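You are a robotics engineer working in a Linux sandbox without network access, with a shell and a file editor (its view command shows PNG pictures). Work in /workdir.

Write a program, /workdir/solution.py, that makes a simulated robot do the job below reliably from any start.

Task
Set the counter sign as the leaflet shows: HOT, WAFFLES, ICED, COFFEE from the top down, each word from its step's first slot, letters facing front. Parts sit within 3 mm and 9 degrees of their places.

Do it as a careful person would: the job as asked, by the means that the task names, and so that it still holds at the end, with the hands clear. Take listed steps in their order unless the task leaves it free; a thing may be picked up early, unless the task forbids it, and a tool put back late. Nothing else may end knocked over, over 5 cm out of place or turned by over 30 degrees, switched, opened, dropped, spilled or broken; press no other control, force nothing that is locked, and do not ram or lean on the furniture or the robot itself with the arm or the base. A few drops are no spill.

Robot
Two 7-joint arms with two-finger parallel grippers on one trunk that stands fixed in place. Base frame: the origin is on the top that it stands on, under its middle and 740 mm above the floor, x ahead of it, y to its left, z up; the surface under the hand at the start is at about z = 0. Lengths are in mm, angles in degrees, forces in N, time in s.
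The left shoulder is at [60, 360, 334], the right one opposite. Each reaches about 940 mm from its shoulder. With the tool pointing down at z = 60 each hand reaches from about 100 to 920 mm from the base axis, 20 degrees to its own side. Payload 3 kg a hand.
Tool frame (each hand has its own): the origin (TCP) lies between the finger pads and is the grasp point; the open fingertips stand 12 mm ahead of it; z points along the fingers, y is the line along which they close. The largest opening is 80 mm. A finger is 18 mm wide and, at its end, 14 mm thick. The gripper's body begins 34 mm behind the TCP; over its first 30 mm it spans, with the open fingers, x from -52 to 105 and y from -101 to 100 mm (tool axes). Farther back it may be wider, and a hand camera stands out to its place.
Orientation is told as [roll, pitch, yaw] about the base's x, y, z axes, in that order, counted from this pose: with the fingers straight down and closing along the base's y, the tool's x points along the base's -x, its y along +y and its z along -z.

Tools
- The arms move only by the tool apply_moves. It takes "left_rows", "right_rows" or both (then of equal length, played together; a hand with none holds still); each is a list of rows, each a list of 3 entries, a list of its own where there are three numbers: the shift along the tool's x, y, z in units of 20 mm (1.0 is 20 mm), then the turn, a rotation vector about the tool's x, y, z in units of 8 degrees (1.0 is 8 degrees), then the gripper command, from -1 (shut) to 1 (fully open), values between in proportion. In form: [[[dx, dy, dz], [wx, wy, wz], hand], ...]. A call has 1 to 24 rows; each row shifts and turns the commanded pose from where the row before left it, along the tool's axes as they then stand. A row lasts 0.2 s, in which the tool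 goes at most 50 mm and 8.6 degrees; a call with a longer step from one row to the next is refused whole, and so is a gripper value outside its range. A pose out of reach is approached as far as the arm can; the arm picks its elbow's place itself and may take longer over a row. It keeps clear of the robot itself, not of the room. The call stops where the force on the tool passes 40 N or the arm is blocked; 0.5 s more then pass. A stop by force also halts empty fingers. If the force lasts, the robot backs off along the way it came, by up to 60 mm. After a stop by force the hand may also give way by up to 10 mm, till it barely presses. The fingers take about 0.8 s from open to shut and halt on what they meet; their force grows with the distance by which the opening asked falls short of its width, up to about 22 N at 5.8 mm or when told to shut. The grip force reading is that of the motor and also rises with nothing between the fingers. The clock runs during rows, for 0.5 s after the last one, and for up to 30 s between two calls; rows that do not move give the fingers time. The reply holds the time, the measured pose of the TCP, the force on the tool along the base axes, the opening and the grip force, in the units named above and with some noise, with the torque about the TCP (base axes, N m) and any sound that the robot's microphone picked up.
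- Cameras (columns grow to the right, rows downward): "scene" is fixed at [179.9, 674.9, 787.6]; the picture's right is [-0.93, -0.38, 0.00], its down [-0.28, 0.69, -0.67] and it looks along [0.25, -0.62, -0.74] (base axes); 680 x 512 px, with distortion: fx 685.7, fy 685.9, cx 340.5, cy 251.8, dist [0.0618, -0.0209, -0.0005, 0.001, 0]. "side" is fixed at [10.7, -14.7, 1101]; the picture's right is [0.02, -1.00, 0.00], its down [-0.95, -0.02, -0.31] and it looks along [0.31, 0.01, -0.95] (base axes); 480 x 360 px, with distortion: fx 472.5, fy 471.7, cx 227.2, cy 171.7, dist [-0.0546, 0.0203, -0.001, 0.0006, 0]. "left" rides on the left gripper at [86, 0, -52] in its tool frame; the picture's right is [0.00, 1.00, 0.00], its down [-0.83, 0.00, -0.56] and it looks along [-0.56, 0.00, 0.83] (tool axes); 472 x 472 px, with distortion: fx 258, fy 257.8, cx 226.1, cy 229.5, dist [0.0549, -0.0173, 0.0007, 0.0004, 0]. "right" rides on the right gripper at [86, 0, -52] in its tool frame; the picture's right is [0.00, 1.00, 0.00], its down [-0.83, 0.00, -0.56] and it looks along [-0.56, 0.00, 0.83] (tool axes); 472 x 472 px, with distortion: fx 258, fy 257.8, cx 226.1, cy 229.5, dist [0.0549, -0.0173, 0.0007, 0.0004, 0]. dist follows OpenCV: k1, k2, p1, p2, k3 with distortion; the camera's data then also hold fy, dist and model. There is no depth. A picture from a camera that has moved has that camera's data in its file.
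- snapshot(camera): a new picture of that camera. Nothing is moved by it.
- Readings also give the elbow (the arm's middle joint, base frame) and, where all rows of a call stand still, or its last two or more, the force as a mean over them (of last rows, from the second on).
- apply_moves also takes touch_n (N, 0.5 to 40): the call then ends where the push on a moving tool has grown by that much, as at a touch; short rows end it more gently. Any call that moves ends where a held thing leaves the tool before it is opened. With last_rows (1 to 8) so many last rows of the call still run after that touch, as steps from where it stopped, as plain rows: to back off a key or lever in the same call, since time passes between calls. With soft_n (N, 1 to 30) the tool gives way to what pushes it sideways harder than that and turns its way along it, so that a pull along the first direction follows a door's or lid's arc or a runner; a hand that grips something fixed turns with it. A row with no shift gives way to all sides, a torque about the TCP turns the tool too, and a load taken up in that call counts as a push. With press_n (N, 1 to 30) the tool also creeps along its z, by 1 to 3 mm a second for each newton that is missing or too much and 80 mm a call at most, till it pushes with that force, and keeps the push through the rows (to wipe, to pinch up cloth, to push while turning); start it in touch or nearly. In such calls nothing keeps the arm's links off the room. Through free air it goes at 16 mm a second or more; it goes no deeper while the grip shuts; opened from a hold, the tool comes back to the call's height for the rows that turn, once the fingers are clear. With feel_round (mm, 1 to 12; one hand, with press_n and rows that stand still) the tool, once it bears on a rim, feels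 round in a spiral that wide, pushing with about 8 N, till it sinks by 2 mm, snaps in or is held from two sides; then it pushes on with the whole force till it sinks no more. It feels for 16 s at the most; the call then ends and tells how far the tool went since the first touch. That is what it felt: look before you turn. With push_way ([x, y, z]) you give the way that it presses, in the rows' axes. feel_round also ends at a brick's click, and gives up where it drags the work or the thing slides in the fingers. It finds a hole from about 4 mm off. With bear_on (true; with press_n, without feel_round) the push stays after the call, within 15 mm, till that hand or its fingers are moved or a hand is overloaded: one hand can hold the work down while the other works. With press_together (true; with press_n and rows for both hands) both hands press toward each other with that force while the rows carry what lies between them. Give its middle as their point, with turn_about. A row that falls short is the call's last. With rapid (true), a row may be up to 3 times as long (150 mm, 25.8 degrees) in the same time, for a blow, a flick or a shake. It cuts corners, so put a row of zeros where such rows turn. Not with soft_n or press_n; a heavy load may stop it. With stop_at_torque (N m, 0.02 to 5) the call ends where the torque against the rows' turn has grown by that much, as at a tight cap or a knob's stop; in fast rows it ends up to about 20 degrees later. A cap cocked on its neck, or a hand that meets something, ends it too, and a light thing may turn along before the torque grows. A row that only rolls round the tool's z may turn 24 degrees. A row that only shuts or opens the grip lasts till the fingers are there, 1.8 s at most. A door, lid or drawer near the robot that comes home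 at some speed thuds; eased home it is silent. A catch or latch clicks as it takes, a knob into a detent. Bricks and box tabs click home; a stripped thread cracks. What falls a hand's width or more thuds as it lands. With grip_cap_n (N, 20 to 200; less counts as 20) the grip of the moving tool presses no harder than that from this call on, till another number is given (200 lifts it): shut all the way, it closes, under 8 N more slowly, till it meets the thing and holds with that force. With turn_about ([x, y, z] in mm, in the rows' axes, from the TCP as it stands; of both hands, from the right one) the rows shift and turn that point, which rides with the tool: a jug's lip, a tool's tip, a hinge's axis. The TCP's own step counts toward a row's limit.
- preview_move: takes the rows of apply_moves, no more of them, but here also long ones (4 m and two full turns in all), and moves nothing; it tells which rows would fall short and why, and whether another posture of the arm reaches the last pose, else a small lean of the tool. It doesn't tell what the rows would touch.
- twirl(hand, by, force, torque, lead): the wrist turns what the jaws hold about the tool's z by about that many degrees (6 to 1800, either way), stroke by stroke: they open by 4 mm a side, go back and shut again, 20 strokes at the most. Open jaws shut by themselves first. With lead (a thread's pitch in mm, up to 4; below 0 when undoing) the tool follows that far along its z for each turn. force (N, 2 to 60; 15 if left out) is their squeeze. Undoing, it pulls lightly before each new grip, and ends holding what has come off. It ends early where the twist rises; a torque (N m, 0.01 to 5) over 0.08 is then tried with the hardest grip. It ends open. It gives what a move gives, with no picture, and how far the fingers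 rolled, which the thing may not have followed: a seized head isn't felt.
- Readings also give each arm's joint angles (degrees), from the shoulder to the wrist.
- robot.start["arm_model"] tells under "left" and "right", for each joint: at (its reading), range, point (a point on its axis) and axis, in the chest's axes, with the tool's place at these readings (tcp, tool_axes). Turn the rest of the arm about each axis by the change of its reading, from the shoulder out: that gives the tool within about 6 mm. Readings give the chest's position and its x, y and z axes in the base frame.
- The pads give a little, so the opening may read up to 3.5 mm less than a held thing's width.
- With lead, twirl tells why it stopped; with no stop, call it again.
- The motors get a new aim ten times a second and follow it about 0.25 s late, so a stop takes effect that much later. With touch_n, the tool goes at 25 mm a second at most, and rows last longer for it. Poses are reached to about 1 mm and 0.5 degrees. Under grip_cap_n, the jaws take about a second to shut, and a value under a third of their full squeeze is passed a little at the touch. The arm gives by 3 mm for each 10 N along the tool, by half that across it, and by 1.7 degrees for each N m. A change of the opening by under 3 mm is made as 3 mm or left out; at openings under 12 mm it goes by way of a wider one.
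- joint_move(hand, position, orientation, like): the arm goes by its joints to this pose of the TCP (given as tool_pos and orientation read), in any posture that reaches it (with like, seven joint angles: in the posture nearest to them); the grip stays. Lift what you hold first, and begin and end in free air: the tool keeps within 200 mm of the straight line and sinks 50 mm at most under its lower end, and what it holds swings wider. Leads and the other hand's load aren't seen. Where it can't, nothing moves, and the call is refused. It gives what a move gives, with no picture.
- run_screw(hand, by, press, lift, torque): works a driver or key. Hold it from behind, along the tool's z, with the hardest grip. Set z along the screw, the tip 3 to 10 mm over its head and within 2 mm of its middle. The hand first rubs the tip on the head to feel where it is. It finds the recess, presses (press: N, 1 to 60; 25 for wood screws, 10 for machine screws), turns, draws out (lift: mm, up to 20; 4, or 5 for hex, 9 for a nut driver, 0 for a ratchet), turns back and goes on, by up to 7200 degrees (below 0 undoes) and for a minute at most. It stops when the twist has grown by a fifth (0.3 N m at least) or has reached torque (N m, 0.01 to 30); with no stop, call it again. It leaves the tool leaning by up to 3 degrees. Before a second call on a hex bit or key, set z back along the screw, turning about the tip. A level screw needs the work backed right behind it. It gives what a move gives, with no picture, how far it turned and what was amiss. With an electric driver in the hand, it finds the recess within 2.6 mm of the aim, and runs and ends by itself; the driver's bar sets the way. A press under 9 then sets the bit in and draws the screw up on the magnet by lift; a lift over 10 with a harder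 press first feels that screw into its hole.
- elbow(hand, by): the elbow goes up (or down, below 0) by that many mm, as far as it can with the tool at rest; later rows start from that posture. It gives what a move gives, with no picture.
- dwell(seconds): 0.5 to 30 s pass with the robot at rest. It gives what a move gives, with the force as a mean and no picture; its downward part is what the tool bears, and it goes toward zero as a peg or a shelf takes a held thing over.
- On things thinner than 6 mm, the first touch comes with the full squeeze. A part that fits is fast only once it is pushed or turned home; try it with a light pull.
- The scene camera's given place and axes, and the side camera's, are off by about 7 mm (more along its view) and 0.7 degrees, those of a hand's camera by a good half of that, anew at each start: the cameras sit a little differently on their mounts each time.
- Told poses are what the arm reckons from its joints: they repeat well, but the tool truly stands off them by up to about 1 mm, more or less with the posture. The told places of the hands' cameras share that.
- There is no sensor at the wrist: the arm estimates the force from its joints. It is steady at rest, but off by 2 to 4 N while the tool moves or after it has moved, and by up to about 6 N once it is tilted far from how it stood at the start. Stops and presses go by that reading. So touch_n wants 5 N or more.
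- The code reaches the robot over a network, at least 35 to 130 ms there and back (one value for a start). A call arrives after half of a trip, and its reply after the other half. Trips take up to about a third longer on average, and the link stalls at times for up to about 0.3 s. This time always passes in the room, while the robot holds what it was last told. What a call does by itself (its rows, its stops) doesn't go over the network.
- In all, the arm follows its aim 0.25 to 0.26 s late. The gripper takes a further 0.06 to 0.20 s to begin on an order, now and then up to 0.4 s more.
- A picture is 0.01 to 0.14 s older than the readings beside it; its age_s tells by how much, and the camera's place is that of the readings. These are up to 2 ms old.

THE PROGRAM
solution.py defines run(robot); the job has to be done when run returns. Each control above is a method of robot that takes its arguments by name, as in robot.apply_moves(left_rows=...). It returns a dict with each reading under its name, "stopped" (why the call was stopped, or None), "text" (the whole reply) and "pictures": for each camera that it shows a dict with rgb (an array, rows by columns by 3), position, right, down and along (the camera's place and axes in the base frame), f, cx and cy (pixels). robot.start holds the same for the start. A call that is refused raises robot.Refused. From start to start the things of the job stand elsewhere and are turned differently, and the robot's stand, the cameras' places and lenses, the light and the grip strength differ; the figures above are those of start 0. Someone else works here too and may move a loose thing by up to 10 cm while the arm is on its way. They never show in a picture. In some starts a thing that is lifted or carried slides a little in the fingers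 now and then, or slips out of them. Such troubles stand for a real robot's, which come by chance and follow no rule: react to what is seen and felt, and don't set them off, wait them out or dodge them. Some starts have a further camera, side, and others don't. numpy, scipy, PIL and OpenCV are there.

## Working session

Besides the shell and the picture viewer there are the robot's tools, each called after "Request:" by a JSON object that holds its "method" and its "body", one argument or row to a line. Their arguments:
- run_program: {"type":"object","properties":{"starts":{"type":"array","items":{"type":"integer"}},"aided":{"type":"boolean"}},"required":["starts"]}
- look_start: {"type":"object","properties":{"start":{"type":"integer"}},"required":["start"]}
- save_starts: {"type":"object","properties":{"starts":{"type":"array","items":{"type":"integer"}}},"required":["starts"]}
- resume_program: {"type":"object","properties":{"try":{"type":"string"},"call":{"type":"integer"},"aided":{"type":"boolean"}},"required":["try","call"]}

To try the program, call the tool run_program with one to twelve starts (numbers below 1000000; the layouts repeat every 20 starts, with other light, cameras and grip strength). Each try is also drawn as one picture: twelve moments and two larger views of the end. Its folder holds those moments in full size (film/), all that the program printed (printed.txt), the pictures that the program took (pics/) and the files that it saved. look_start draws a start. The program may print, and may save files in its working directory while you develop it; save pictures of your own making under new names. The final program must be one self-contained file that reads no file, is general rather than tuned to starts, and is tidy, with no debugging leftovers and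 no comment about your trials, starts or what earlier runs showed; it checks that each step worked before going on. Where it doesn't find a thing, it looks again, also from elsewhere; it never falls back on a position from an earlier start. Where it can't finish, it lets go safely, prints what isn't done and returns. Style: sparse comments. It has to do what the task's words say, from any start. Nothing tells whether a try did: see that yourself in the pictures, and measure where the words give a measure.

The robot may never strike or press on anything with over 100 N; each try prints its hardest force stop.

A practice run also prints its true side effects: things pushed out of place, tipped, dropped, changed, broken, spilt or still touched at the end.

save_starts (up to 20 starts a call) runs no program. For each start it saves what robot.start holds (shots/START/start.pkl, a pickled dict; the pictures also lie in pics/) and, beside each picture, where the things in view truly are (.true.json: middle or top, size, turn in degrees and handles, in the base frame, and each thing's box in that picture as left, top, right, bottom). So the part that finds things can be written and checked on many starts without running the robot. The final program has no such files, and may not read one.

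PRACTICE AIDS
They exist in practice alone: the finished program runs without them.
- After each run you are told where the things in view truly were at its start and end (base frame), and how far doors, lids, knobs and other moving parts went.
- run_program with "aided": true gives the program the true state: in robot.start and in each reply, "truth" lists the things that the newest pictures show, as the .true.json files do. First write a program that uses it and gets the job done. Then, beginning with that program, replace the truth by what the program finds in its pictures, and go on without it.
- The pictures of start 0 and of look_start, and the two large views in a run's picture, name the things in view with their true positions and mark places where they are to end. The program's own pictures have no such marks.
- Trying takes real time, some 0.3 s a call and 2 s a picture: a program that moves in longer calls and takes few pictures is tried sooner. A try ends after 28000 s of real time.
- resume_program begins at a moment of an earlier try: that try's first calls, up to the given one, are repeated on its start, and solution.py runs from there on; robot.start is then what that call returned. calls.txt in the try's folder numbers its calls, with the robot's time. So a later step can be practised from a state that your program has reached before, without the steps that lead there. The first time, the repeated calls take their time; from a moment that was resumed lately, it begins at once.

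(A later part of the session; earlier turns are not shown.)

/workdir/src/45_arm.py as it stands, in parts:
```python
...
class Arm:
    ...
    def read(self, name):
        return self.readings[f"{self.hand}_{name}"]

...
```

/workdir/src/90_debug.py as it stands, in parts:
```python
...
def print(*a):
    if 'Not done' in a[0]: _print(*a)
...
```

Request:
{"method": "run_program", "body": {
  "starts": [47,54,56,45,62,53],
  "aided": true
}}

```text
start 47: the program ran to its end; ended at 2372 s after 1423 calls; force stops 0; side effects: none; picture: runs/019_start47/film.png
truly, at the start (base frame, mm): sign stand middle [318.0, -38.0, 64.0], turned -90.0 degrees; letter c tile middle [254.0, 188.0, 26.0], turned -83.0 degrees; letter o tile middle [211.0, -318.0, 26.0], turned -89.0 degrees; letter f tile middle [335.0, 349.0, 26.0], turned -83.0 degrees; letter f tile middle [239.0, 307.0, 26.0], turned -83.0 degrees; letter e tile middle [445.0, 272.0, 26.0], turned -83.0 degrees; letter e tile middle [313.0, -406.0, 26.0], turned -89.0 degrees; letter i tile middle [213.0, -378.0, 26.0], turned -89.0 degrees; letter c tile middle [310.0, -226.0, 26.0], turned -89.0 degrees; letter e tile middle [411.0, -314.0, 26.0], turned -89.0 degrees; letter d tile middle [453.0, 213.0, 26.0], turned -83.0 degrees; letter w tile middle [372.0, 252.0, 26.0], turned 90.0 degrees; letter a tile middle [210.0, -258.0, 26.0], turned -89.0 degrees; letter f tile middle [410.0, -254.0, 26.0], turned -89.0 degrees; letter f tile middle [412.0, -374.0, 26.0], turned -89.0 degrees; letter l tile middle [357.0, 170.0, 26.0], turned -83.0 degrees
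truly, at the end (base frame, mm): sign stand middle [224.0, -48.0, 64.0], turned -87.0 degrees; letter c tile middle [198.0, 12.0, 72.0], turned -87.0 degrees; letter o tile middle [290.0, 17.0, 140.0], turned -87.0 degrees; letter f tile middle [335.0, 349.0, 26.0], turned -83.0 degrees; letter f tile middle [239.0, 307.0, 26.0], turned -83.0 degrees; letter e tile middle [158.0, -113.0, 38.0], turned -87.0 degrees; letter e tile middle [250.0, -109.0, 106.0], turned -87.0 degrees; letter i tile middle [197.0, 44.0, 72.0], turned -87.0 degrees; letter c tile middle [310.0, -226.0, 26.0], turned -89.0 degrees; letter e tile middle [200.0, -19.0, 72.0], turned -87.0 degrees; letter d tile middle [201.0, -49.0, 72.0], turned -87.0 degrees; letter w tile middle [242.0, 46.0, 106.0], turned -87.0 degrees; letter a tile middle [244.0, 15.0, 106.0], turned -87.0 degrees; letter f tile middle [247.0, -47.0, 106.0], turned -87.0 degrees; letter f tile middle [245.0, -15.0, 106.0], turned -87.0 degrees; letter l tile middle [249.0, -78.0, 106.0], turned -87.0 degrees
Not done: COFFEE lacks C, O, F, F, E.
2372.2 END seated 15 calls 1414 real 1123 cpu 97 sounds 0 troubles 1 feel 1

start 54: the program ran to its end; ended at 1026 s after 688 calls; force stops 0; side effects: none; picture: runs/019_start54/film.png
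truly, at the start (base frame, mm): sign stand middle [289.0, -35.0, 64.0], turned -89.0 degrees; letter c tile middle [225.0, 183.0, 26.0], turned -92.0 degrees; letter o tile middle [218.0, -313.0, 26.0], turned -90.0 degrees; letter f tile middle [330.0, 330.0, 26.0], turned -92.0 degrees; letter f tile middle [229.0, 303.0, 26.0], turned -92.0 degrees; letter e tile middle [427.0, 237.0, 26.0], turned -92.0 degrees; letter e tile middle [318.0, -403.0, 26.0], turned -90.0 degrees; letter i tile middle [218.0, -373.0, 26.0], turned -90.0 degrees; letter c tile middle [318.0, -223.0, 26.0], turned -90.0 degrees; letter e tile middle [379.0, -364.0, 26.0], turned 131.0 degrees; letter d tile middle [425.0, 177.0, 26.0], turned -92.0 degrees; letter w tile middle [294.0, 214.0, 26.0], turned 160.0 degrees; letter a tile middle [218.0, -253.0, 26.0], turned -90.0 degrees; letter f tile middle [418.0, -253.0, 26.0], turned -90.0 degrees; letter f tile middle [418.0, -373.0, 26.0], turned -90.0 degrees; letter l tile middle [324.0, 150.0, 26.0], turned -92.0 degrees
truly, at the end (base frame, mm): sign stand middle [290.0, -34.0, 64.0], turned -89.0 degrees; letter c tile middle [219.0, 57.0, 38.0], turned -89.0 degrees; letter o tile middle [358.0, 29.0, 140.0], turned -89.0 degrees; letter f tile middle [220.0, -36.0, 38.0], turned -89.0 degrees; letter f tile middle [313.0, -35.0, 106.0], turned -89.0 degrees; letter e tile middle [220.0, -66.0, 38.0], turned -89.0 degrees; letter e tile middle [314.0, -95.0, 106.0], turned -89.0 degrees; letter i tile middle [265.0, 58.0, 72.0], turned -89.0 degrees; letter c tile middle [265.0, 28.0, 72.0], turned -89.0 degrees; letter e tile middle [266.0, -3.0, 72.0], turned -89.0 degrees; letter d tile middle [267.0, -34.0, 72.0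], turned -89.0 degrees; letter w tile middle [311.0, 59.0, 106.0], turned -89.0 degrees; letter a tile middle [312.0, 28.0, 106.0], turned -89.0 degrees; letter f tile middle [220.0, -5.0, 38.0], turned -89.0 degrees; letter f tile middle [312.0, -3.0, 106.0], turned -89.0 degrees; letter l tile middle [313.0, -65.0, 106.0], turned -89.0 degrees
1026.0 END seated 20 calls 675 real 555 cpu 51 sounds 0 troubles 1 feel 1

start 56: the program ran to its end; ended at 1143 s after 752 calls; force stops 0; side effects: none; picture: runs/019_start56/film.png
truly, at the start (base frame, mm): sign stand middle [302.0, -35.0, 64.0], turned -90.0 degrees; letter c tile middle [187.0, 187.0, 26.0], turned -91.0 degrees; letter o tile middle [218.0, -313.0, 26.0], turned -90.0 degrees; letter f tile middle [290.0, 335.0, 26.0], turned -91.0 degrees; letter f tile middle [189.0, 307.0, 26.0], turned -91.0 degrees; letter e tile middle [388.0, 244.0, 26.0], turned -91.0 degrees; letter e tile middle [318.0, -403.0, 26.0], turned -90.0 degrees; letter i tile middle [218.0, -373.0, 26.0], turned -90.0 degrees; letter c tile middle [318.0, -223.0, 26.0], turned -90.0 degrees; letter e tile middle [418.0, -313.0, 26.0], turned -90.0 degrees; letter d tile middle [387.0, 184.0, 26.0], turned -91.0 degrees; letter w tile middle [335.0, 270.0, 26.0], turned 27.0 degrees; letter a tile middle [218.0, -253.0, 26.0], turned -90.0 degrees; letter f tile middle [381.0, -295.0, 26.0], turned 123.0 degrees; letter f tile middle [418.0, -373.0, 26.0], turned -90.0 degrees; letter l tile middle [287.0, 155.0, 26.0], turned -91.0 degrees
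truly, at the end (base frame, mm): sign stand middle [304.0, -35.0, 64.0], turned -90.0 degrees; letter c tile middle [235.0, 57.0, 38.0], turned -89.0 degrees; letter o tile middle [372.0, 26.0, 140.0], turned -90.0 degrees; letter f tile middle [327.0, -35.0, 106.0], turned -90.0 degrees; letter f tile middle [327.0, -4.0, 106.0], turned -90.0 degrees; letter e tile middle [235.0, -66.0, 38.0], turned -90.0 degrees; letter e tile middle [280.0, -5.0, 72.0], turned -90.0 degrees; letter i tile middle [280.0, 57.0, 72.0], turned -90.0 degrees; letter c tile middle [280.0, 26.0, 72.0], turned -90.0 degrees; letter e tile middle [327.0, -98.0, 106.0], turned -90.0 degrees; letter d tile middle [281.0, -36.0, 72.0], turned -90.0 degrees; letter w tile middle [327.0, 58.0, 106.0], turned -90.0 degrees; letter a tile middle [327.0, 26.0, 106.0], turned -90.0 degrees; letter f tile middle [235.0, -5.0, 38.0], turned -90.0 degrees; letter f tile middle [235.0, -36.0, 38.0], turned -90.0 degrees; letter l tile middle [327.0, -66.0, 106.0], turned -91.0 degrees
1143.0 END seated 20 calls 744 real 634 cpu 58 sounds 0 troubles 3 feel 0

start 45: the program ran to its end; ended at 890 s after 580 calls; force stops 0; side effects: none; picture: runs/019_start45/film.png
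truly, at the start (base frame, mm): sign stand middle [321.0, -86.0, 64.0], turned -92.0 degrees; letter c tile middle [286.0, 127.0, 26.0], turned -88.0 degrees; letter o tile middle [268.0, -363.0, 26.0], turned -90.0 degrees; letter f tile middle [381.0, 280.0, 26.0], turned -88.0 degrees; letter f tile middle [282.0, 246.0, 26.0], turned -88.0 degrees; letter e tile middle [484.0, 193.0, 26.0], turned -88.0 degrees; letter e tile middle [368.0, -453.0, 26.0], turned -90.0 degrees; letter i tile middle [268.0, -423.0, 26.0], turned -90.0 degrees; letter c tile middle [368.0, -273.0, 26.0], turned -90.0 degrees; letter e tile middle [468.0, -363.0, 26.0], turned -90.0 degrees; letter d tile middle [486.0, 133.0, 26.0], turned -88.0 degrees; letter w tile middle [337.0, 129.0, 26.0], turned 86.0 degrees; letter a tile middle [268.0, -303.0, 26.0], turned -90.0 degrees; letter f tile middle [429.0, -372.0, 26.0], turned -99.0 degrees; letter f tile middle [468.0, -423.0, 26.0], turned -90.0 degrees; letter l tile middle [387.0, 100.0, 26.0], turned -88.0 degrees
truly, at the end (base frame, mm): sign stand middle [323.0, -85.0, 64.0], turned -93.0 degrees; letter c tile middle [302.0, -22.0, 72.0], turned -93.0 degrees; letter o tile middle [394.0, -28.0, 140.0], turned -93.0 degrees; letter f tile middle [255.0, -51.0, 38.0], turned -92.0 degrees; letter f tile middle [347.0, -55.0, 106.0], turned -93.0 degrees; letter e tile middle [252.0, -113.0, 38.0], turned -93.0 degrees; letter e tile middle [301.0, -54.0, 72.0], turned -93.0 degrees; letter i tile middle [304.0, 8.0, 72.0], turned -93.0 degrees; letter c tile middle [258.0, 11.0, 38.0], turned -93.0 degrees; letter e tile middle [342.0, -148.0, 106.0], turned -93.0 degrees; letter d tile middle [299.0, -84.0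, 72.0], turned -93.0 degrees; letter w tile middle [350.0, 6.0, 106.0], turned -93.0 degrees; letter a tile middle [348.0, -25.0, 106.0], turned -93.0 degrees; letter f tile middle [253.0, -82.0, 38.0], turned -93.0 degrees; letter f tile middle [346.0, -86.0, 106.0], turned -93.0 degrees; letter l tile middle [343.0, -117.0, 106.0], turned -94.0 degrees
 890.0 END seated 20 calls 578 real 469 cpu 41 sounds 0 troubles 0 feel 1

start 62: the program ran to its end; ended at 813 s after 541 calls; force stops 0; side effects: none; picture: runs/019_start62/film.png
truly, at the start (base frame, mm): sign stand middle [358.0, -37.0, 64.0], turned -93.0 degrees; letter c tile middle [267.0, 200.0, 26.0], turned -91.0 degrees; letter o tile middle [268.0, -313.0, 26.0], turned -90.0 degrees; letter f tile middle [370.0, 348.0, 26.0], turned -91.0 degrees; letter f tile middle [269.0, 320.0, 26.0], turned -91.0 degrees; letter e tile middle [468.0, 257.0, 26.0], turned -91.0 degrees; letter e tile middle [368.0, -403.0, 26.0], turned -90.0 degrees; letter i tile middle [268.0, -373.0, 26.0], turned -90.0 degrees; letter c tile middle [368.0, -223.0, 26.0], turned -90.0 degrees; letter e tile middle [441.0, -289.0, 26.0], turned 89.0 degrees; letter d tile middle [467.0, 197.0, 26.0], turned -91.0 degrees; letter w tile middle [314.0, 213.0, 26.0], turned 168.0 degrees; letter a tile middle [268.0, -253.0, 26.0], turned -90.0 degrees; letter f tile middle [437.0, -331.0, 26.0], turned 103.0 degrees; letter f tile middle [468.0, -373.0, 26.0], turned -90.0 degrees; letter l tile middle [367.0, 168.0, 26.0], turned -91.0 degrees
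truly, at the end (base frame, mm): sign stand middle [359.0, -37.0, 64.0], turned -94.0 degrees; letter c tile middle [340.0, 27.0, 72.0], turned -94.0 degrees; letter o tile middle [432.0, 20.0, 140.0], turned -94.0 degrees; letter f tile middle [292.0, -2.0, 38.0], turned -93.0 degrees; letter f tile middle [383.0, -7.0, 106.0], turned -93.0 degrees; letter e tile middle [337.0, -5.0, 72.0], turned -93.0 degrees; letter e tile middle [288.0, -63.0, 38.0], turned -94.0 degrees; letter i tile middle [341.0, 57.0, 72.0], turned -93.0 degrees; letter c tile middle [295.0, 61.0, 38.0], turned -94.0 degrees; letter e tile middle [286.0, -94.0, 38.0], turned -94.0 degrees; letter d tile middle [335.0, -36.0, 72.0], turned -94.0 degrees; letter w tile middle [387.0, 54.0, 106.0], turned -94.0 degrees; letter a tile middle [385.0, 23.0, 106.0], turned -93.0 degrees; letter f tile middle [289.0, -32.0, 38.0], turned -94.0 degrees; letter f tile middle [381.0, -38.0, 106.0], turned -94.0 degrees; letter l tile middle [380.0, -69.0, 106.0], turned -94.0 degrees
 812.9 END seated 20 calls 538 real 453 cpu 37 sounds 0 troubles 0 feel 1

start 53: the program ran to its end; ended at 856 s after 594 calls; force stops 0; side effects: none; picture: runs/019_start53/film.png
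truly, at the start (base frame, mm): sign stand middle [401.0, -37.0, 64.0], turned -93.0 degrees; letter c tile middle [248.0, 198.0, 26.0], turned -87.0 degrees; letter o tile middle [235.0, -318.0, 26.0], turned -92.0 degrees; letter f tile middle [340.0, 353.0, 26.0], turned -87.0 degrees; letter f tile middle [242.0, 318.0, 26.0], turned -87.0 degrees; letter e tile middle [445.0, 269.0, 26.0], turned -87.0 degrees; letter e tile middle [331.0, -412.0, 26.0], turned -92.0 degrees; letter i tile middle [232.0, -378.0, 26.0], turned -92.0 degrees; letter c tile middle [339.0, -232.0, 26.0], turned -92.0 degrees; letter e tile middle [435.0, -326.0, 26.0], turned -92.0 degrees; letter d tile middle [448.0, 209.0, 26.0], turned -87.0 degrees; letter w tile middle [318.0, 289.0, 26.0], turned 61.0 degrees; letter a tile middle [238.0, -258.0, 26.0], turned -92.0 degrees; letter f tile middle [437.0, -266.0, 26.0], turned -92.0 degrees; letter f tile middle [432.0, -386.0, 26.0], turned -92.0 degrees; letter l tile middle [349.0, 174.0, 26.0], turned -87.0 degrees
truly, at the end (base frame, mm): sign stand middle [402.0, -37.0, 64.0], turned -93.0 degrees; letter c tile middle [382.0, 26.0, 72.0], turned -93.0 degrees; letter o tile middle [474.0, 21.0, 140.0], turned -93.0 degrees; letter f tile middle [426.0, -8.0, 106.0], turned -93.0 degrees; letter f tile middle [424.0, -38.0, 106.0], turned -93.0 degrees; letter e tile middle [381.0, -5.0, 72.0], turned -93.0 degrees; letter e tile middle [421.0, -100.0, 106.0], turned -93.0 degrees; letter i tile middle [384.0, 57.0, 72.0], turned -93.0 degrees; letter c tile middle [338.0, 60.0, 38.0], turned -93.0 degrees; letter e tile middle [328.0, -95.0, 38.0], turned -93.0 degrees; letter d tile middle [379.0, -35.0, 72.0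], turned -93.0 degrees; letter w tile middle [429.0, 55.0, 106.0], turned -93.0 degrees; letter a tile middle [428.0, 23.0, 106.0], turned -93.0 degrees; letter f tile middle [332.0, -33.0, 38.0], turned -93.0 degrees; letter f tile middle [334.0, -2.0, 38.0], turned -93.0 degrees; letter l tile middle [423.0, -70.0, 106.0], turned -92.0 degrees
 855.6 END seated 20 calls 590 real 485 cpu 44 sounds 0 troubles 1 feel 1
```

```bash
cd /workdir; for s in 47 54 56 45 62 53; do echo == $s; ./lg 019_start$s "TROUBLE|STOP|LOST|SEARCH|FEEL|refind|no look|ROWS|ELBOW" 150 | head -30; done; ./lg 019_start47 "MOVE" 170 | awk 'NR<=60'
```

```text
== 47
  51.0   ROWS instead
  54.5   no look the left arm was stopped: it did not arrive
  56.9   ROWS instead
  60.0   no look the left arm was stopped: it did not arrive
  66.5   ROWS instead
  69.8   ELBOW rows [136.    80.86 485.38] [187.9, 94.0, 472.9]
  69.8   no look the left arm was stopped: it did not arrive
  69.8   ROWS instead
  79.3   ROWS instead
  81.6   no look the left arm was stopped: it did not arrive
 108.6   ROWS instead
 110.9   no look the left arm was stopped: it did not arrive
 113.2   ROWS instead
 116.1   no look the left arm was stopped: it did not arrive
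 134.6   ROWS instead
 136.9   no look the left arm was stopped: it did not arrive
 162.6   STAND LOST 68 0.16 [ 2.56 -1.17 -0.88]
 162.6 TROUBLE something has been moved
 175.6   refind [316.58 -33.88   0.3 ] -91.61 16 0.12
 175.6   refind [221.99 -48.57  -0.96] -86.71 126 1.0
 232.3   STOP rows stopped in row 5 (right hand): the force on the tool changed by as much as was asked; the commanded 
 232.3   put [ 0.09 -0.02  0.7 ] [-0.7, -0.3, -0.4] STOPPED
 266.9   STOP rows stopped in row 5 (right hand): the force on the tool changed by as much as was asked; the commanded 
 266.9   put [0.5  0.22 0.3 ] [0.9, 0.6, 0.0] STOPPED
 284.0   ROWS instead
 293.2   ELBOW rows [120.07 113.91 540.04] [166.1, 125.9, 535.9]
 294.3   ELBOW rows [120.35 112.83 538.66] [166.0, 125.0, 534.0]
 295.7   ELBOW rows [122.31 104.95 528.12] [169.0, 117.0, 524.1]
 296.7   ELBOW rows [122.36 104.91 528.05] [169.0, 117.0, 523.0]
 345.4   STOP rows stopped in row 5 (right hand): the force on the tool changed by as much as was asked; the commanded 
== 54
  65.0   ROWS instead
  68.1   no look the left arm was stopped: it did not arrive
  68.1   ROWS instead
  78.8   ROWS instead
  81.4   no look the left arm was stopped: it did not arrive
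  83.8   ROWS instead
  86.5   no look the left arm was stopped: it did not arrive
  93.1   ROWS instead
  95.7   no look the left arm was stopped: it did not arrive
 122.6   ROWS instead
 124.8   no look the left arm was stopped: it did not arrive
 182.7   ROWS instead
 362.6   ROWS instead
 367.8   ELBOW rows [122.16  92.19 510.44] [274.9, 123.8, 403.2]
 367.8 TROUBLE the left arm was stopped: it did not arrive
 391.6   STOP rows stopped in row 5 (left hand): the force on the tool changed by as much as was asked; the commanded p
 391.6   put [-0.87 -0.51 -0.13] [-0.1, 0.0, 2.0] STOPPED
 400.2   ROWS instead
 403.3   ELBOW rows [136.75  74.54 473.04] [198.1, 91.0, 457.0]
 404.6   ELBOW rows [136.86  74.42 472.73] [199.0, 91.0, 455.9]
 408.5   ELBOW rows [140.49  59.94 434.95] [202.1, 78.0, 417.8]
 409.4   ELBOW rows [140.63  59.6  433.79] [201.0, 77.8, 416.8]
 410.7   ELBOW rows [141.63  56.11 421.67] [201.2, 74.0, 406.0]
 411.7   ELBOW rows [141.64  56.22 422.04] [201.2, 74.0, 406.0]
 413.9   ELBOW rows [135.06  80.8  486.06] [198.9, 97.1, 468.9]
 453.1   STOP rows stopped in row 5 (left hand): the force on the tool changed by as much as was asked; the commanded p
 453.1   put [ 0.32 -0.25 -0.05] [0.2, -0.4, 1.8] STOPPED
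 601.8   ROWS instead
 624.9   STOP rows stopped in row 5 (left hand): the force on the tool changed by as much as was asked; the commanded p
 624.9   put [0.31 0.51 0.09] [-0.8, 0.2, 1.3] STOPPED
== 56
  54.4   ROWS instead
 205.6 TROUBLE the right arm has no way to [233. -36. 113.]
 208.2   ROWS instead
 213.4   ELBOW rows [ 126.09 -104.51  526.47] [218.8, -126.0, 498.1]
 219.5   ELBOW rows [134.33 -71.44 467.82] [232.3, -101.9, 435.0]
 221.1   ELBOW rows [134.9  -69.41 463.04] [232.0, -100.1, 429.9]
 222.1   ELBOW rows [135.12 -69.07 462.15] [232.0, -99.0, 429.0]
 223.2   ELBOW rows [132.73 -79.09 483.99] [231.1, -108.1, 450.9]
 226.3   ELBOW rows [ 125.09 -109.    532.61] [220.9, -131.0, 501.7]
 289.7 TROUBLE the right arm has no way to [ 500. -330.  540.]
 379.7   ROWS instead
 385.5   ELBOW rows [121.11  92.27 510.49] [281.8, 124.0, 375.1]
 385.5 TROUBLE the left arm was stopped: it did not arrive
 417.5   ROWS instead
 420.8   ELBOW rows [136.38  75.29 474.25] [203.1, 93.0, 456.2]
 422.1   ELBOW rows [136.38  74.81 473.27] [202.8, 92.0, 454.1]
 426.0   ELBOW rows [140.42  59.67 433.5 ] [205.0, 78.9, 415.0]
 426.9   ELBOW rows [140.59  59.42 432.61] [205.9, 79.0, 413.9]
 428.3   ELBOW rows [140.83  56.36 422.54] [206.9, 77.0, 402.0]
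 429.5   ELBOW rows [140.84  56.37 422.55] [206.9, 77.0, 402.0]
 431.5   ELBOW rows [134.4   81.89 487.88] [198.9, 97.0, 470.1]
 643.6   ROWS instead
 838.9   STOP rows stopped in row 5 (right hand): the force on the tool changed by as much as was asked; the commanded 
 838.9   put [ 0.46 -0.15  1.09] [-2.1, 1.1, 2.3] STOPPED
 903.1   STOP rows stopped in row 5 (right hand): the force on the tool changed by as much as was asked; the commanded 
 903.1   put [ 0.8   0.35 -0.15] [-2.0, -1.7, 1.6] STOPPED
1005.0   ROWS instead
1009.8   ELBOW rows [115.38 124.64 553.31] [218.9, 146.9, 524.1]
1011.0   ELBOW rows [115.7  123.42 551.92] [224.1, 147.2, 520.1]
1016.6   ELBOW rows [124.17  87.27 501.53] [247.8, 123.1, 456.0]
== 45
  30.6   no look the right arm has no way to [305. -83. 273.]
  30.6   no look the right arm has no way to [291. -78. 292.]
 319.7   ROWS instead
 323.7   ELBOW rows [139.04  74.94 472.75] [192.0, 90.9, 463.0]
 325.1   ELBOW rows [139.05  74.26 471.35] [193.1, 89.9, 461.2]
 329.2   ELBOW rows [142.9   57.63 426.  ] [198.1, 75.0, 414.9]
 330.3   ELBOW rows [142.57  57.06 424.41] [196.8, 75.1, 413.0]
 331.7   ELBOW rows [143.47  53.61 410.94] [193.8, 70.1, 402.0]
 332.8   ELBOW rows [143.38  53.65 411.21] [193.8, 70.1, 402.0]
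 334.9   ELBOW rows [137.29  82.28 487.81] [190.9, 98.0, 478.0]
 439.4   STOP rows stopped in row 5 (right hand): the force on the tool changed by as much as was asked; the commanded 
 439.4   down [-0.75 -0.67 -8.57] [-2.0, 2.6, 1.7] STOPPED
 447.5   STOP rows stopped in row 3 (right hand): it sank and bears again, or is held from two sides; the commanded pos
 447.5   FEEL [ 0.55 -0.63 -0.07] [0.3, 1.3, -0.9] stopped in row 3 (right hand): it sank and bears again, or is held from two sides; the commanded po
 541.7   ROWS instead
 627.7   STOP rows stopped in row 5 (right hand): the force on the tool changed by as much as was asked; the commanded 
 627.7   put [-0.56 -0.24  0.49] [1.2, 0.9, -0.8] STOPPED
 717.9   STOP rows stopped in row 5 (right hand): the force on the tool changed by as much as was asked; the commanded 
 717.9   put [0.06 0.1  0.99] [2.0, 0.8, -0.1] STOPPED
== 62
  47.0   ROWS instead
 316.9   ROWS instead
 532.4   ROWS instead
 581.4   STOP rows stopped in row 5 (right hand): the force on the tool changed by as much as was asked; the commanded 
 581.4   put [ 0.29 -0.51  0.52] [0.4, -0.1, -0.1] STOPPED
 725.5   STOP rows stopped in row 5 (left hand): the force on the tool changed by as much as was asked; the commanded p
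 725.5   down [ 0.11  0.19 -9.05] [-2.1, 0.1, 0.0] STOPPED
 733.9   STOP rows stopped in row 3 (left hand): it sank and bears again, or is held from two sides; the commanded pose
 733.9   FEEL [-0.37 -2.78 -0.35] [1.4, -0.2, -0.5] stopped in row 3 (left hand): it sank and bears again, or is held from two sides; the commanded po
== 53
 283.4   ROWS instead
 288.7   ELBOW rows [129.62  76.86 480.66] [241.1, 102.1, 421.1]
 288.7 TROUBLE the left arm was stopped: it did not arrive
 482.7   ROWS instead
 541.3   ROWS instead
 544.2   ELBOW rows [ 127.16 -109.22  532.59] [208.2, -131.0, 513.9]
 545.5   ELBOW rows [ 127.68 -108.18  531.1 ] [208.8, -130.0, 512.0]
 549.3   ELBOW rows [133.78 -84.64 493.98] [218.0, -109.9, 473.0]
 550.2   ELBOW rows [133.99 -83.62 492.11] [217.0, -109.0, 472.1]
 551.6   ELBOW rows [135.7  -78.54 482.02] [219.1, -105.1, 461.1]
 552.9   ELBOW rows [135.71 -78.51 481.96] [219.1, -105.1, 461.1]
 554.9   ELBOW rows [ 124.99 -118.93  544.94] [203.9, -138.8, 527.0]
 618.6   STOP rows stopped in row 5 (left hand): the force on the tool changed by as much as was asked; the commanded p
 618.6   down [-0.42  0.31 -8.55] [1.1, -0.6, 2.8] STOPPED
 637.3   FEEL [-0.08 -0.81  0.45] [1.2, 3.2, 6.8] it did not arrive
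 668.5   STOP rows stopped in row 5 (right hand): the force on the tool changed by as much as was asked; the commanded 
 668.5   put [0.8  0.64 0.55] [-1.3, 1.5, 1.6] STOPPED
 759.7   ROWS instead
 762.6   ELBOW rows [122.85 118.99 544.98] [204.8, 139.0, 525.9]
 763.9   ELBOW rows [122.92 118.19 544.05] [205.1, 138.0, 524.9]
 769.1   ELBOW rows [131.08  85.15 495.05] [223.0, 111.9, 471.0]
 770.0   ELBOW rows [131.35  84.28 493.42] [223.0, 111.1, 468.9]
 771.3   ELBOW rows [132.9   79.35 483.82] [223.9, 106.9, 459.2]
 772.5   ELBOW rows [132.9   79.33 483.8 ] [223.9, 106.9, 459.2]
 774.8   ELBOW rows [120.02 128.94 556.63] [208.2, 149.0, 535.0]
 785.9   STOP rows stopped in row 5 (left hand): the force on the tool changed by as much as was asked; the commanded p
 785.9   put [ 0.04 -0.34  0.17] [2.1, 0.4, 1.0] STOPPED
 145.3 MOVE C [255.27 188.12  26.  ] -82 ('right', np.float64(0.0), np.float64(0.0), np.float64(1.0), 0, 0.0, 0.0) (0, 0)
 175.6 MOVE H [300.51 234.2   26.  ] -123 ('right', np.float64(0.0), np.float64(0.0), np.float64(1.0), 0, 0, 0) [292.   302.11  26.  ]
 208.7 MOVE T [247.47 247.45  26.  ] -83 ('right', np.float64(0.0), np.float64(0.0), np.float64(1.0), 0, 0, 0) [309.   217.11  26.  ]
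 234.5 MOVE T [309.09 217.09  26.  ] -87 ('right', np.float64(0.0), np.float64(0.0), np.float64(1.0), 0, 0, 0) [394.   217.11  26.  ]
 269.3 MOVE A [ 211.22 -258.32   26.  ] -89 ('left', np.float64(0.0), np.float64(0.0), np.float64(1.0), 270, 0, 0) [ 360.   -241.89   26.  ]
 311.0 MOVE A [ 360.18 -242.06   26.  ] -87 ('right', np.float64(0.0), np.float64(0.0), np.float64(1.0), 0, 0, 0) [ 377.   -411.89   26.  ]
 347.6 MOVE I [ 213.94 -378.17   26.  ] -89 ('left', np.float64(0.0), np.float64(0.0), np.float64(1.0), 270, -20, 0) [ 360.   -326.89   26.  ]
 383.4 MOVE O [ 270.01 -294.86   26.  ] -14 ('left', np.float64(0.0), np.float64(0.0), np.float64(1.0), 0, 0, 0) [ 258.   -224.89   26.  ]
 420.4 MOVE O [ 257.51 -225.13   26.  ] 93 ('left', np.float64(0.0), np.float64(0.0), np.float64(1.0), 0, 0, 0) [ 258.   -292.89   26.  ]
 451.8 MOVE O [ 212.57 -318.27   26.  ] -89 ('left', np.float64(0.0), np.float64(0.0), np.float64(1.0), 270, -20, 0) [ 360.   -241.89   26.  ]
 484.7 MOVE O [ 359.87 -241.91   26.  ] -87 ('right', np.float64(0.0), np.float64(0.0), np.float64(1.0), 0, 0, 0) [ 377.   -139.89   22.  ]
 527.2 MOVE E [ 412.32 -313.71   26.  ] -88 ('right', np.float64(0.0), np.float64(0.0), np.float64(1.0), 0, 0, 0) [ 360.   -258.89   26.  ]
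 557.9 MOVE E [ 360.09 -258.85   26.  ] -87 ('right', np.float64(0.0), np.float64(0.0), np.float64(1.0), 0, 0, 0) [ 428.   -122.89   22.  ]
 583.8 MOVE E [ 428.59 -121.66   22.  ] -42 ('right', np.float64(0.0), np.float64(0.0), np.float64(1.0), 0, 0, 0) [ 360.   -224.89   26.  ]
 610.0 MOVE E [ 360.18 -224.97   26.  ] -87 ('right', np.float64(0.0), np.float64(0.0), np.float64(1.0), 0, 0, 0) [ 428.   -139.89   22.  ]
 636.4 MOVE E [ 427.85 -139.79   22.  ] -42 ('right', np.float64(0.0), np.float64(0.0), np.float64(1.0), 0, 0, 0) [ 360.   -224.89   26.  ]
 662.6 MOVE E [ 360.61 -223.78   26.  ] -87 ('right', np.float64(0.0), np.float64(0.0), np.float64(1.0), 0, 0, 0) [ 428.   -139.89   22.  ]
 688.8 MOVE E [ 428.39 -139.85   22.  ] -42 ('right', np.float64(0.0), np.float64(0.0), np.float64(1.0), 0, 0, 0) [ 360.   -224.89   26.  ]
 714.8 MOVE E [ 360.62 -224.61   26.  ] -87 ('right', np.float64(0.0), np.float64(0.0), np.float64(1.0), 0, 0, 0) [ 428.   -139.89   22.  ]
 741.2 MOVE H [292.04 302.09  26.  ] -87 ('right', np.float64(0.0), np.float64(0.0), np.float64(1.0), 0, 0, 0) [292.   234.11  26.  ]
 774.8 MOVE H [291.93 234.49  26.  ] -87 ('right', np.float64(0.0), np.float64(0.0), np.float64(1.0), 0, 0, 0) [292.   302.11  26.  ]
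 800.5 MOVE A [ 377.25 -411.95   26.  ] -87 ('right', np.float64(0.0), np.float64(0.0), np.float64(1.0), 0, 0, 0) [ 360.   -224.89   26.  ]
 835.0 MOVE A [ 359.49 -224.44   26.  ] -87 ('right', np.float64(0.0), np.float64(0.0), np.float64(1.0), 0, 0, 0) [ 377.   -411.89   26.  ]
 861.3 MOVE H [291.86 301.86  26.  ] -87 ('right', np.float64(0.0), np.float64(0.0), np.float64(1.0), 0, 0, 0) [292.   234.11  26.  ]
 895.6 MOVE H [291.55 234.71  26.  ] -87 ('right', np.float64(0.0), np.float64(0.0), np.float64(1.0), 0, 0, 0) [292.   302.11  26.  ]
 920.9 MOVE A [ 377.11 -411.45   26.  ] -87 ('right', np.float64(0.0), np.float64(0.0), np.float64(1.0), 0, 0, 0) [ 360.   -224.89   26.  ]
 955.2 MOVE A [ 360.04 -225.29   26.  ] -87 ('right', np.float64(0.0), np.float64(0.0), np.float64(1.0), 0, 0, 0) [ 377.   -411.89   26.  ]
 981.4 MOVE H [291.58 302.98  26.  ] -87 ('right', np.float64(0.0), np.float64(0.0), np.float64(1.0), 0, 0, 0) [292.   234.11  26.  ]
1015.6 MOVE H [291.35 234.51  26.  ] -87 ('right', np.float64(0.0), np.float64(0.0), np.float64(1.0), 0, 0, 0) [292.   302.11  26.  ]
1041.1 MOVE A [ 377.18 -412.19   26.  ] -87 ('right', np.float64(0.0), np.float64(0.0), np.float64(1.0), 0, 0, 0) [ 360.   -275.89   26.  ]
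1074.9 MOVE H [291.96 301.79  26.  ] -87 ('right', np.float64(0.0), np.float64(0.0), np.float64(1.0), 0, 0, 0) [292.   234.11  26.  ]
1110.4 MOVE A [ 360.7  -275.48   26.  ] -87 ('right', np.float64(0.0), np.float64(0.0), np.float64(1.0), 0, 0, 0) [ 377.   -411.89   26.  ]
1144.9 MOVE D [452.86 213.68  26.  ] -83 ('left', np.float64(0.0), np.float64(0.0), np.float64(1.0), 0, 0, 0) [394.   285.11  26.  ]
1176.7 MOVE S [437.5  332.51  26.  ] -82 ('left', np.float64(0.0), np.float64(0.0), np.float64(1.0), 0, 0, 0) [513.   353.11  22.  ]
1202.7 MOVE E [ 314.45 -405.85   26.  ] -88 ('right', np.float64(0.0), np.float64(0.0), np.float64(1.0), 90, 20, 0) [ 360.   -241.89   26.  ]
1234.0 MOVE E [ 360.29 -240.97   26.  ] -87 ('right', np.float64(0.0), np.float64(0.0), np.float64(1.0), 0, 0, 0) [377.   -88.89  22.  ]
1268.5 MOVE E [377.   -88.13  22.  ] -177 ('right', np.float64(0.0), np.float64(0.0), np.float64(1.0), 0, 0, 0) [ 360.   -224.89   26.  ]
1301.0 MOVE E [ 360.4  -224.04   26.  ] -87 ('right', np.float64(0.0), np.float64(0.0), np.float64(1.0), 0, 0, 0) [377.   -88.89  22.  ]
1334.0 MOVE E [377.26 -88.4   22.  ] -177 ('right', np.float64(0.0), np.float64(0.0), np.float64(1.0), 0, 0, 0) [ 360.   -224.89   26.  ]
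1366.4 MOVE E [ 360.52 -224.44   26.  ] -87 ('right', np.float64(0.0), np.float64(0.0), np.float64(1.0), 0, 0, 0) [377.   -88.89  22.  ]
1399.5 MOVE E [377.84 -88.41  22.  ] -177 ('right', np.float64(0.0), np.float64(0.0), np.float64(1.0), 0, 0, 0) [ 360.   -224.89   26.  ]
1431.6 MOVE E [ 359.87 -225.18   26.  ] -87 ('right', np.float64(0.0), np.float64(0.0), np.float64(1.0), 0, 0, 0) [411.   -88.89  22.  ]
1463.6 MOVE D [394.79 285.48  26.  ] -87 ('left', np.float64(0.0), np.float64(0.0), np.float64(1.0), 0, 0, 0) [394.   353.11  26.  ]
1496.8 MOVE D [394.08 353.42  26.  ] -87 ('left', np.float64(0.0), np.float64(0.0), np.float64(1.0), 0, 0, 0) [394.   285.11  26.  ]
1521.7 MOVE O [ 377.32 -139.81   22.  ] 138 ('right', np.float64(0.0), np.float64(0.0), np.float64(1.0), 0, 0, 0) [ 360.   -224.89   26.  ]
1560.3 MOVE O [ 360.08 -224.63   26.  ] -87 ('right', np.float64(0.0), np.float64(0.0), np.float64(1.0), 0, 0, 0) [ 377.   -139.89   22.  ]
1592.2 MOVE D [393.75 285.15  26.  ] -87 ('left', np.float64(0.0), np.float64(0.0), np.float64(1.0), 0, 0, 0) [394.   353.11  26.  ]
1624.5 MOVE D [394.36 353.73  26.  ] -87 ('left', np.float64(0.0), np.float64(0.0), np.float64(1.0), 0, 0, 0) [394.   285.11  26.  ]
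1649.5 MOVE O [ 377.01 -139.43   22.  ] 138 ('right', np.float64(0.0), np.float64(0.0), np.float64(1.0), 0, 0, 0) [ 360.   -224.89   26.  ]
1687.8 MOVE O [ 360.09 -224.58   26.  ] -87 ('right', np.float64(0.0), np.float64(0.0), np.float64(1.0), 0, 0, 0) [ 377.   -139.89   22.  ]
1719.4 MOVE D [393.9  284.81  26.  ] -87 ('left', np.float64(0.0), np.float64(0.0), np.float64(1.0), 0, 0, 0) [394.   353.11  26.  ]
1751.2 MOVE D [394.16 353.05  26.  ] -87 ('left', np.float64(0.0), np.float64(0.0), np.float64(1.0), 0, 0, 0) [394.   285.11  26.  ]
1776.5 MOVE O [ 376.25 -139.38   22.  ] 138 ('right', np.float64(0.0), np.float64(0.0), np.float64(1.0), 0, 0, 0) [ 360.   -224.89   26.  ]
1814.8 MOVE O [ 360.63 -224.37   26.  ] -87 ('right', np.float64(0.0), np.float64(0.0), np.float64(1.0), 0, 0, 0) [ 377.   -139.89   22.  ]
1846.0 MOVE D [393.91 284.87  26.  ] -87 ('left', np.float64(0.0), np.float64(0.0), np.float64(1.0), 0, 0, 0) [394.   353.11  26.  ]
1878.1 MOVE E [445.22 273.13  26.  ] -82 ('left', np.float64(0.0), np.float64(0.0), np.float64(1.0), 0, 0.0, 0.0) (0, 5)
1906.0 MOVE I [ 359.5  -326.61   26.  ] -87 ('left', np.float64(0.0), np.float64(0.0), np.float64(1.0), 0, 0.0, 0.0) (1, 0)
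1944.3 MOVE C [255.27 188.12  26.  ] -82 ('right', np.float64(0.0), np.float64(0.0), np.float64(1.0), 0, 0.0, 0.0) (1, 1)
1981.6 MOVE E [ 428.92 -139.75   22.  ] -42 ('right', np.float64(0.0), np.float64(0.0), np.float64(1.0), 0, 0.0, 0.0) (1, 2)
2021.0 MOVE D [394.43 353.75  26.  ] -87 ('left', np.float64(0.0), np.float64(0.0), np.float64(1.0), 0, 0.0, 0.0) (1, 3)
```

View /workdir/runs/019_start47/film.png

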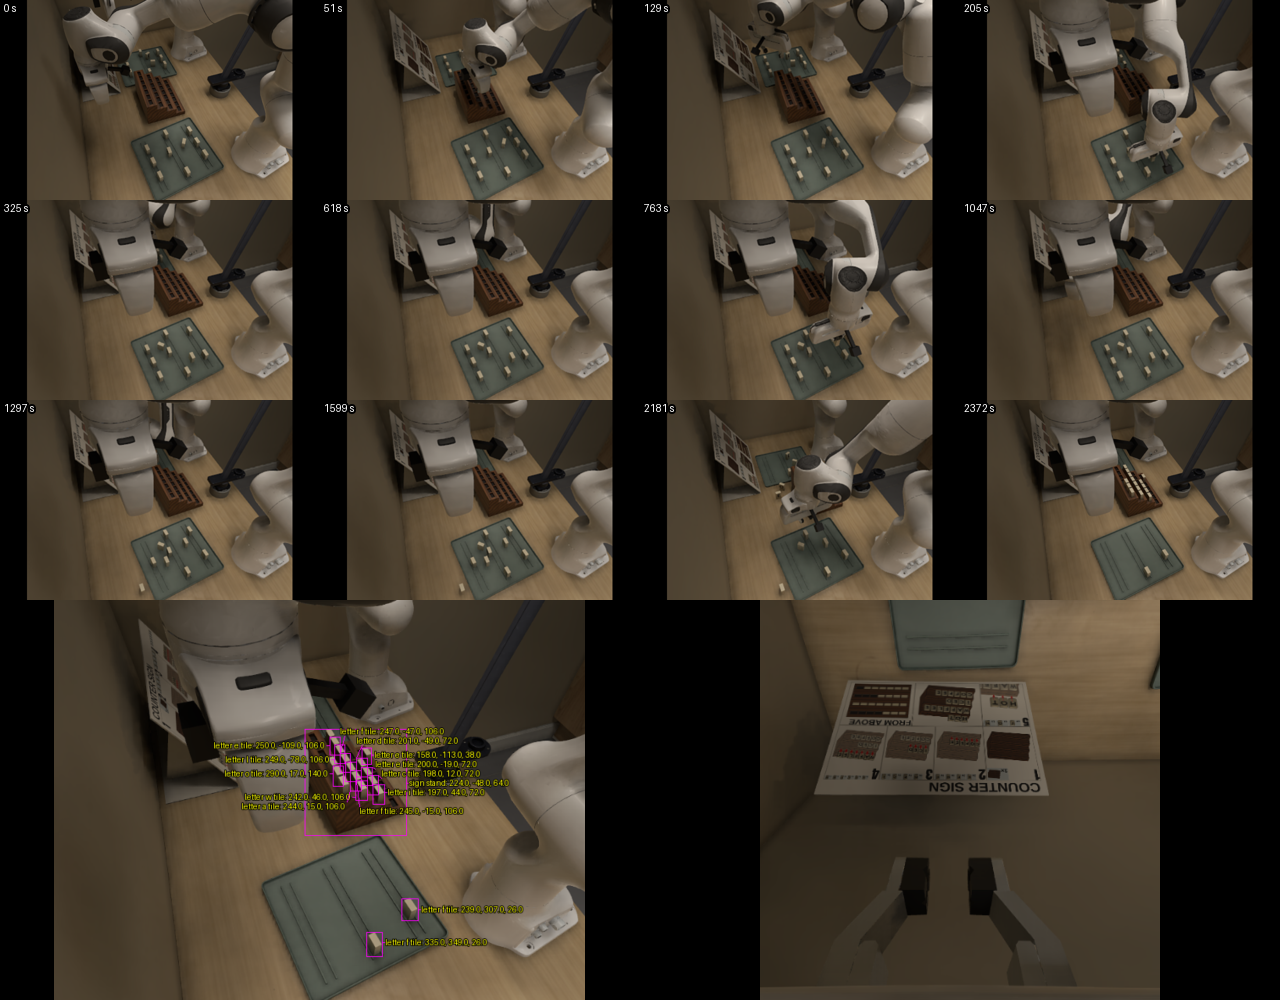

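```bash
cd /workdir; ls runs/019_start47/film | head -20; python3 - <<'E'
import cv2,glob,numpy as np,json
a=cv2.imread('shots/7/pics/000_scene.png'); 
fs=sorted(glob.glob('runs/019_start47/film/*'))
b=cv2.imread(fs[-1]); print(a.shape,b.shape,fs[-1])
def g(x): return (255*np.clip(x/np.percentile(x,99),0,1)**.7).astype(np.uint8)
ims=[cv2.resize(g(a),(900,678)),cv2.resize(g(b),(900,678))]
cv2.imwrite('view/a.png',np.hstack(ims))
print(open('shots/7/pics/000_scene.json').read()[:600])
E
```

```text
00_0s.png
01_51s.png
02_129s.png
03_205s.png
04_325s.png
05_618s.png
06_763s.png
07_1047s.png
08_1297s.png
09_1599s.png
10_2181s.png
11_2372s.png
(512, 680, 3) (400, 640, 3) runs/019_start47/film/11_2372s.png
{"position": [-95.5, -9.4, 884.4], "right": [-0.1438, -0.9896, 0.0], "down": [-0.8913, 0.1295, -0.4345], "along": [0.43, -0.0625, -0.9007], "f": 272.3, "cx": 340.5, "cy": 251.8, "fy": 272.4, "dist": [0.0618, -0.0209, -0.0005, 0.001, 0], "model": "radial", "age_s": 0.117}
```

View /workdir/view/a.png

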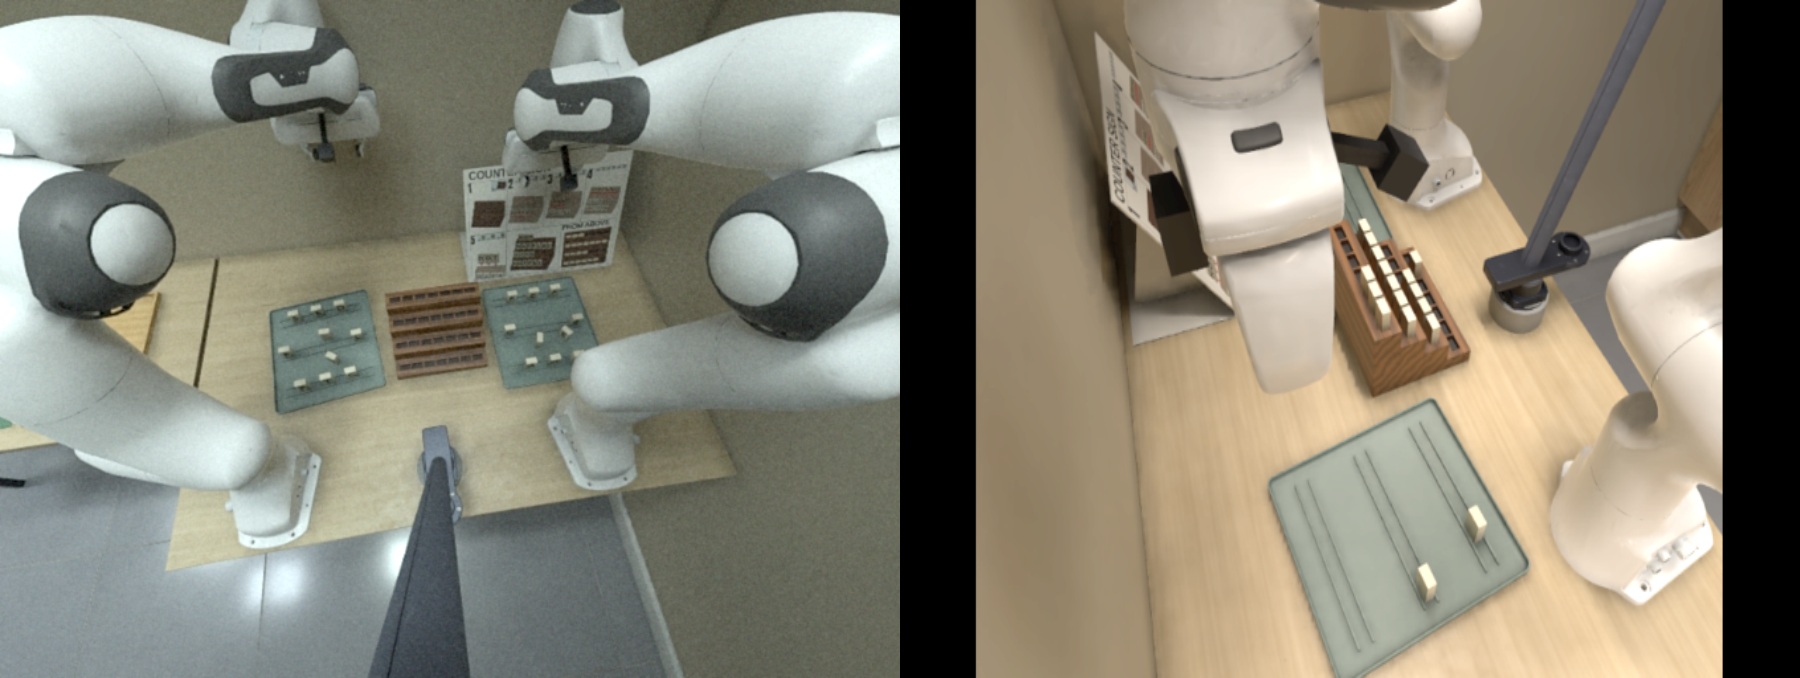

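```bash
cd /workdir; ls runs/019_start47; head -50 runs/019_start47/calls.txt | tail -28 | cut -c1-260; awk '$1>44 && $1<82' runs/019_start47/out.txt | cut -c1-150 | grep -v "named\|tile"
```

```text
calls.txt
film
film.png
out.txt
pics
printed.txt
solution.py
views.pkl
23 33.5 s snapshot
24 35.5 s joint_move
25 37.5 s joint_move
26 37.6 s snapshot
27 38.6 s joint_move
28 38.7 s snapshot
29 44.8 s joint_move
30 46.5 s joint_move
31 48.3 s joint_move
32 48.4 s snapshot
33 51.0 s joint_move
34 54.5 s apply_moves
35 56.9 s joint_move
36 57.0 s snapshot
37 60.0 s apply_moves
38 62.5 s joint_move
39 64.3 s joint_move
40 66.5 s joint_move
41 69.8 s apply_moves
42 72.2 s apply_moves
43 72.3 s snapshot
44 75.4 s joint_move
45 77.7 s joint_move
46 79.3 s joint_move
47 81.6 s apply_moves
48 83.9 s joint_move
49 85.6 s joint_move
50 87.0 s joint_move
  44.8     mv joint r [ 500. -330.  540.] [0.2 0.1 0.5] gap 80.0
  46.5     mv joint l [509. 267. 331.] [0.29 0.6  0.52] gap 80.0
  48.3     mv joint l [365. 194. 162.] [-0.16 -0.02 -0.4 ] gap 80.0
  48.3   [view 10]
  48.3 read [371.35 252.36  26.  ] [364.4 194.2 161.6] -5.27
  51.0     mv joint l [351.  -0. 187.] [ 0.3  -0.37 -0.24] gap 80.0
  51.0   ROWS instead
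  54.5     mv rows l [ 138. -206.  212.] [11.96  6.64 -2.  ] gap 80.0
  54.5   no look the left arm was stopped: it did not arrive
  56.9     mv joint l [ 234. -204.  162.] [-0.41  0.17  0.4 ] gap 80.0
  56.9   [view 11]
  56.9 read [ 212.57 -318.27   26.  ] [ 233.8 -203.8  162.4] 11.1
  56.9   ROWS instead
  60.0     mv rows l [ 138. -206.  212.] [12.76  3.94 -9.6 ] gap 80.0
  60.0   no look the left arm was stopped: it did not arrive
  62.5     mv joint l [ 319. -125.  236.] [-0.12  0.63 -0.41] gap 80.0
  64.3     mv joint l [450.   0. 270.] [0.4 0.7 0.5] gap 80.0
  66.5     mv joint l [ 410. -197.  236.] [-0.39  0.27  0.36] gap 80.0
  66.5   ROWS instead
  69.8   ELBOW rows [136.    80.86 485.38] [187.9, 94.0, 472.9]
  69.8     mv rows l [ 280. -353.  162.] [13.36 10.42  7.6 ] gap 80.0
  69.8   no look the left arm was stopped: it did not arrive
  69.8   ROWS instead
  72.2     mv rows l [ 312. -352.  162.] [ 0.76  0.21 -0.5 ] gap 80.0
  72.2   [view 12]
  72.2 read [ 314.45 -405.85   26.  ] [ 312.6 -351.5  161.5] 31.38
  75.4     mv joint l [ 425. -195.  237.] [-0.15  0.41 -0.15] gap 80.0
  77.7     mv joint l [450.   0. 270.] [0.3 0.3 0.2] gap 80.0
  79.3     mv joint l [ 312. -128.  239.] [-0.32  0.22 -0.39] gap 80.0
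  79.3   ROWS instead
  81.6     mv rows l [ 138. -206.  212.] [14.36  4.64  2.2 ] gap 80.0
  81.6   no look the left arm was stopped: it did not arrive
```

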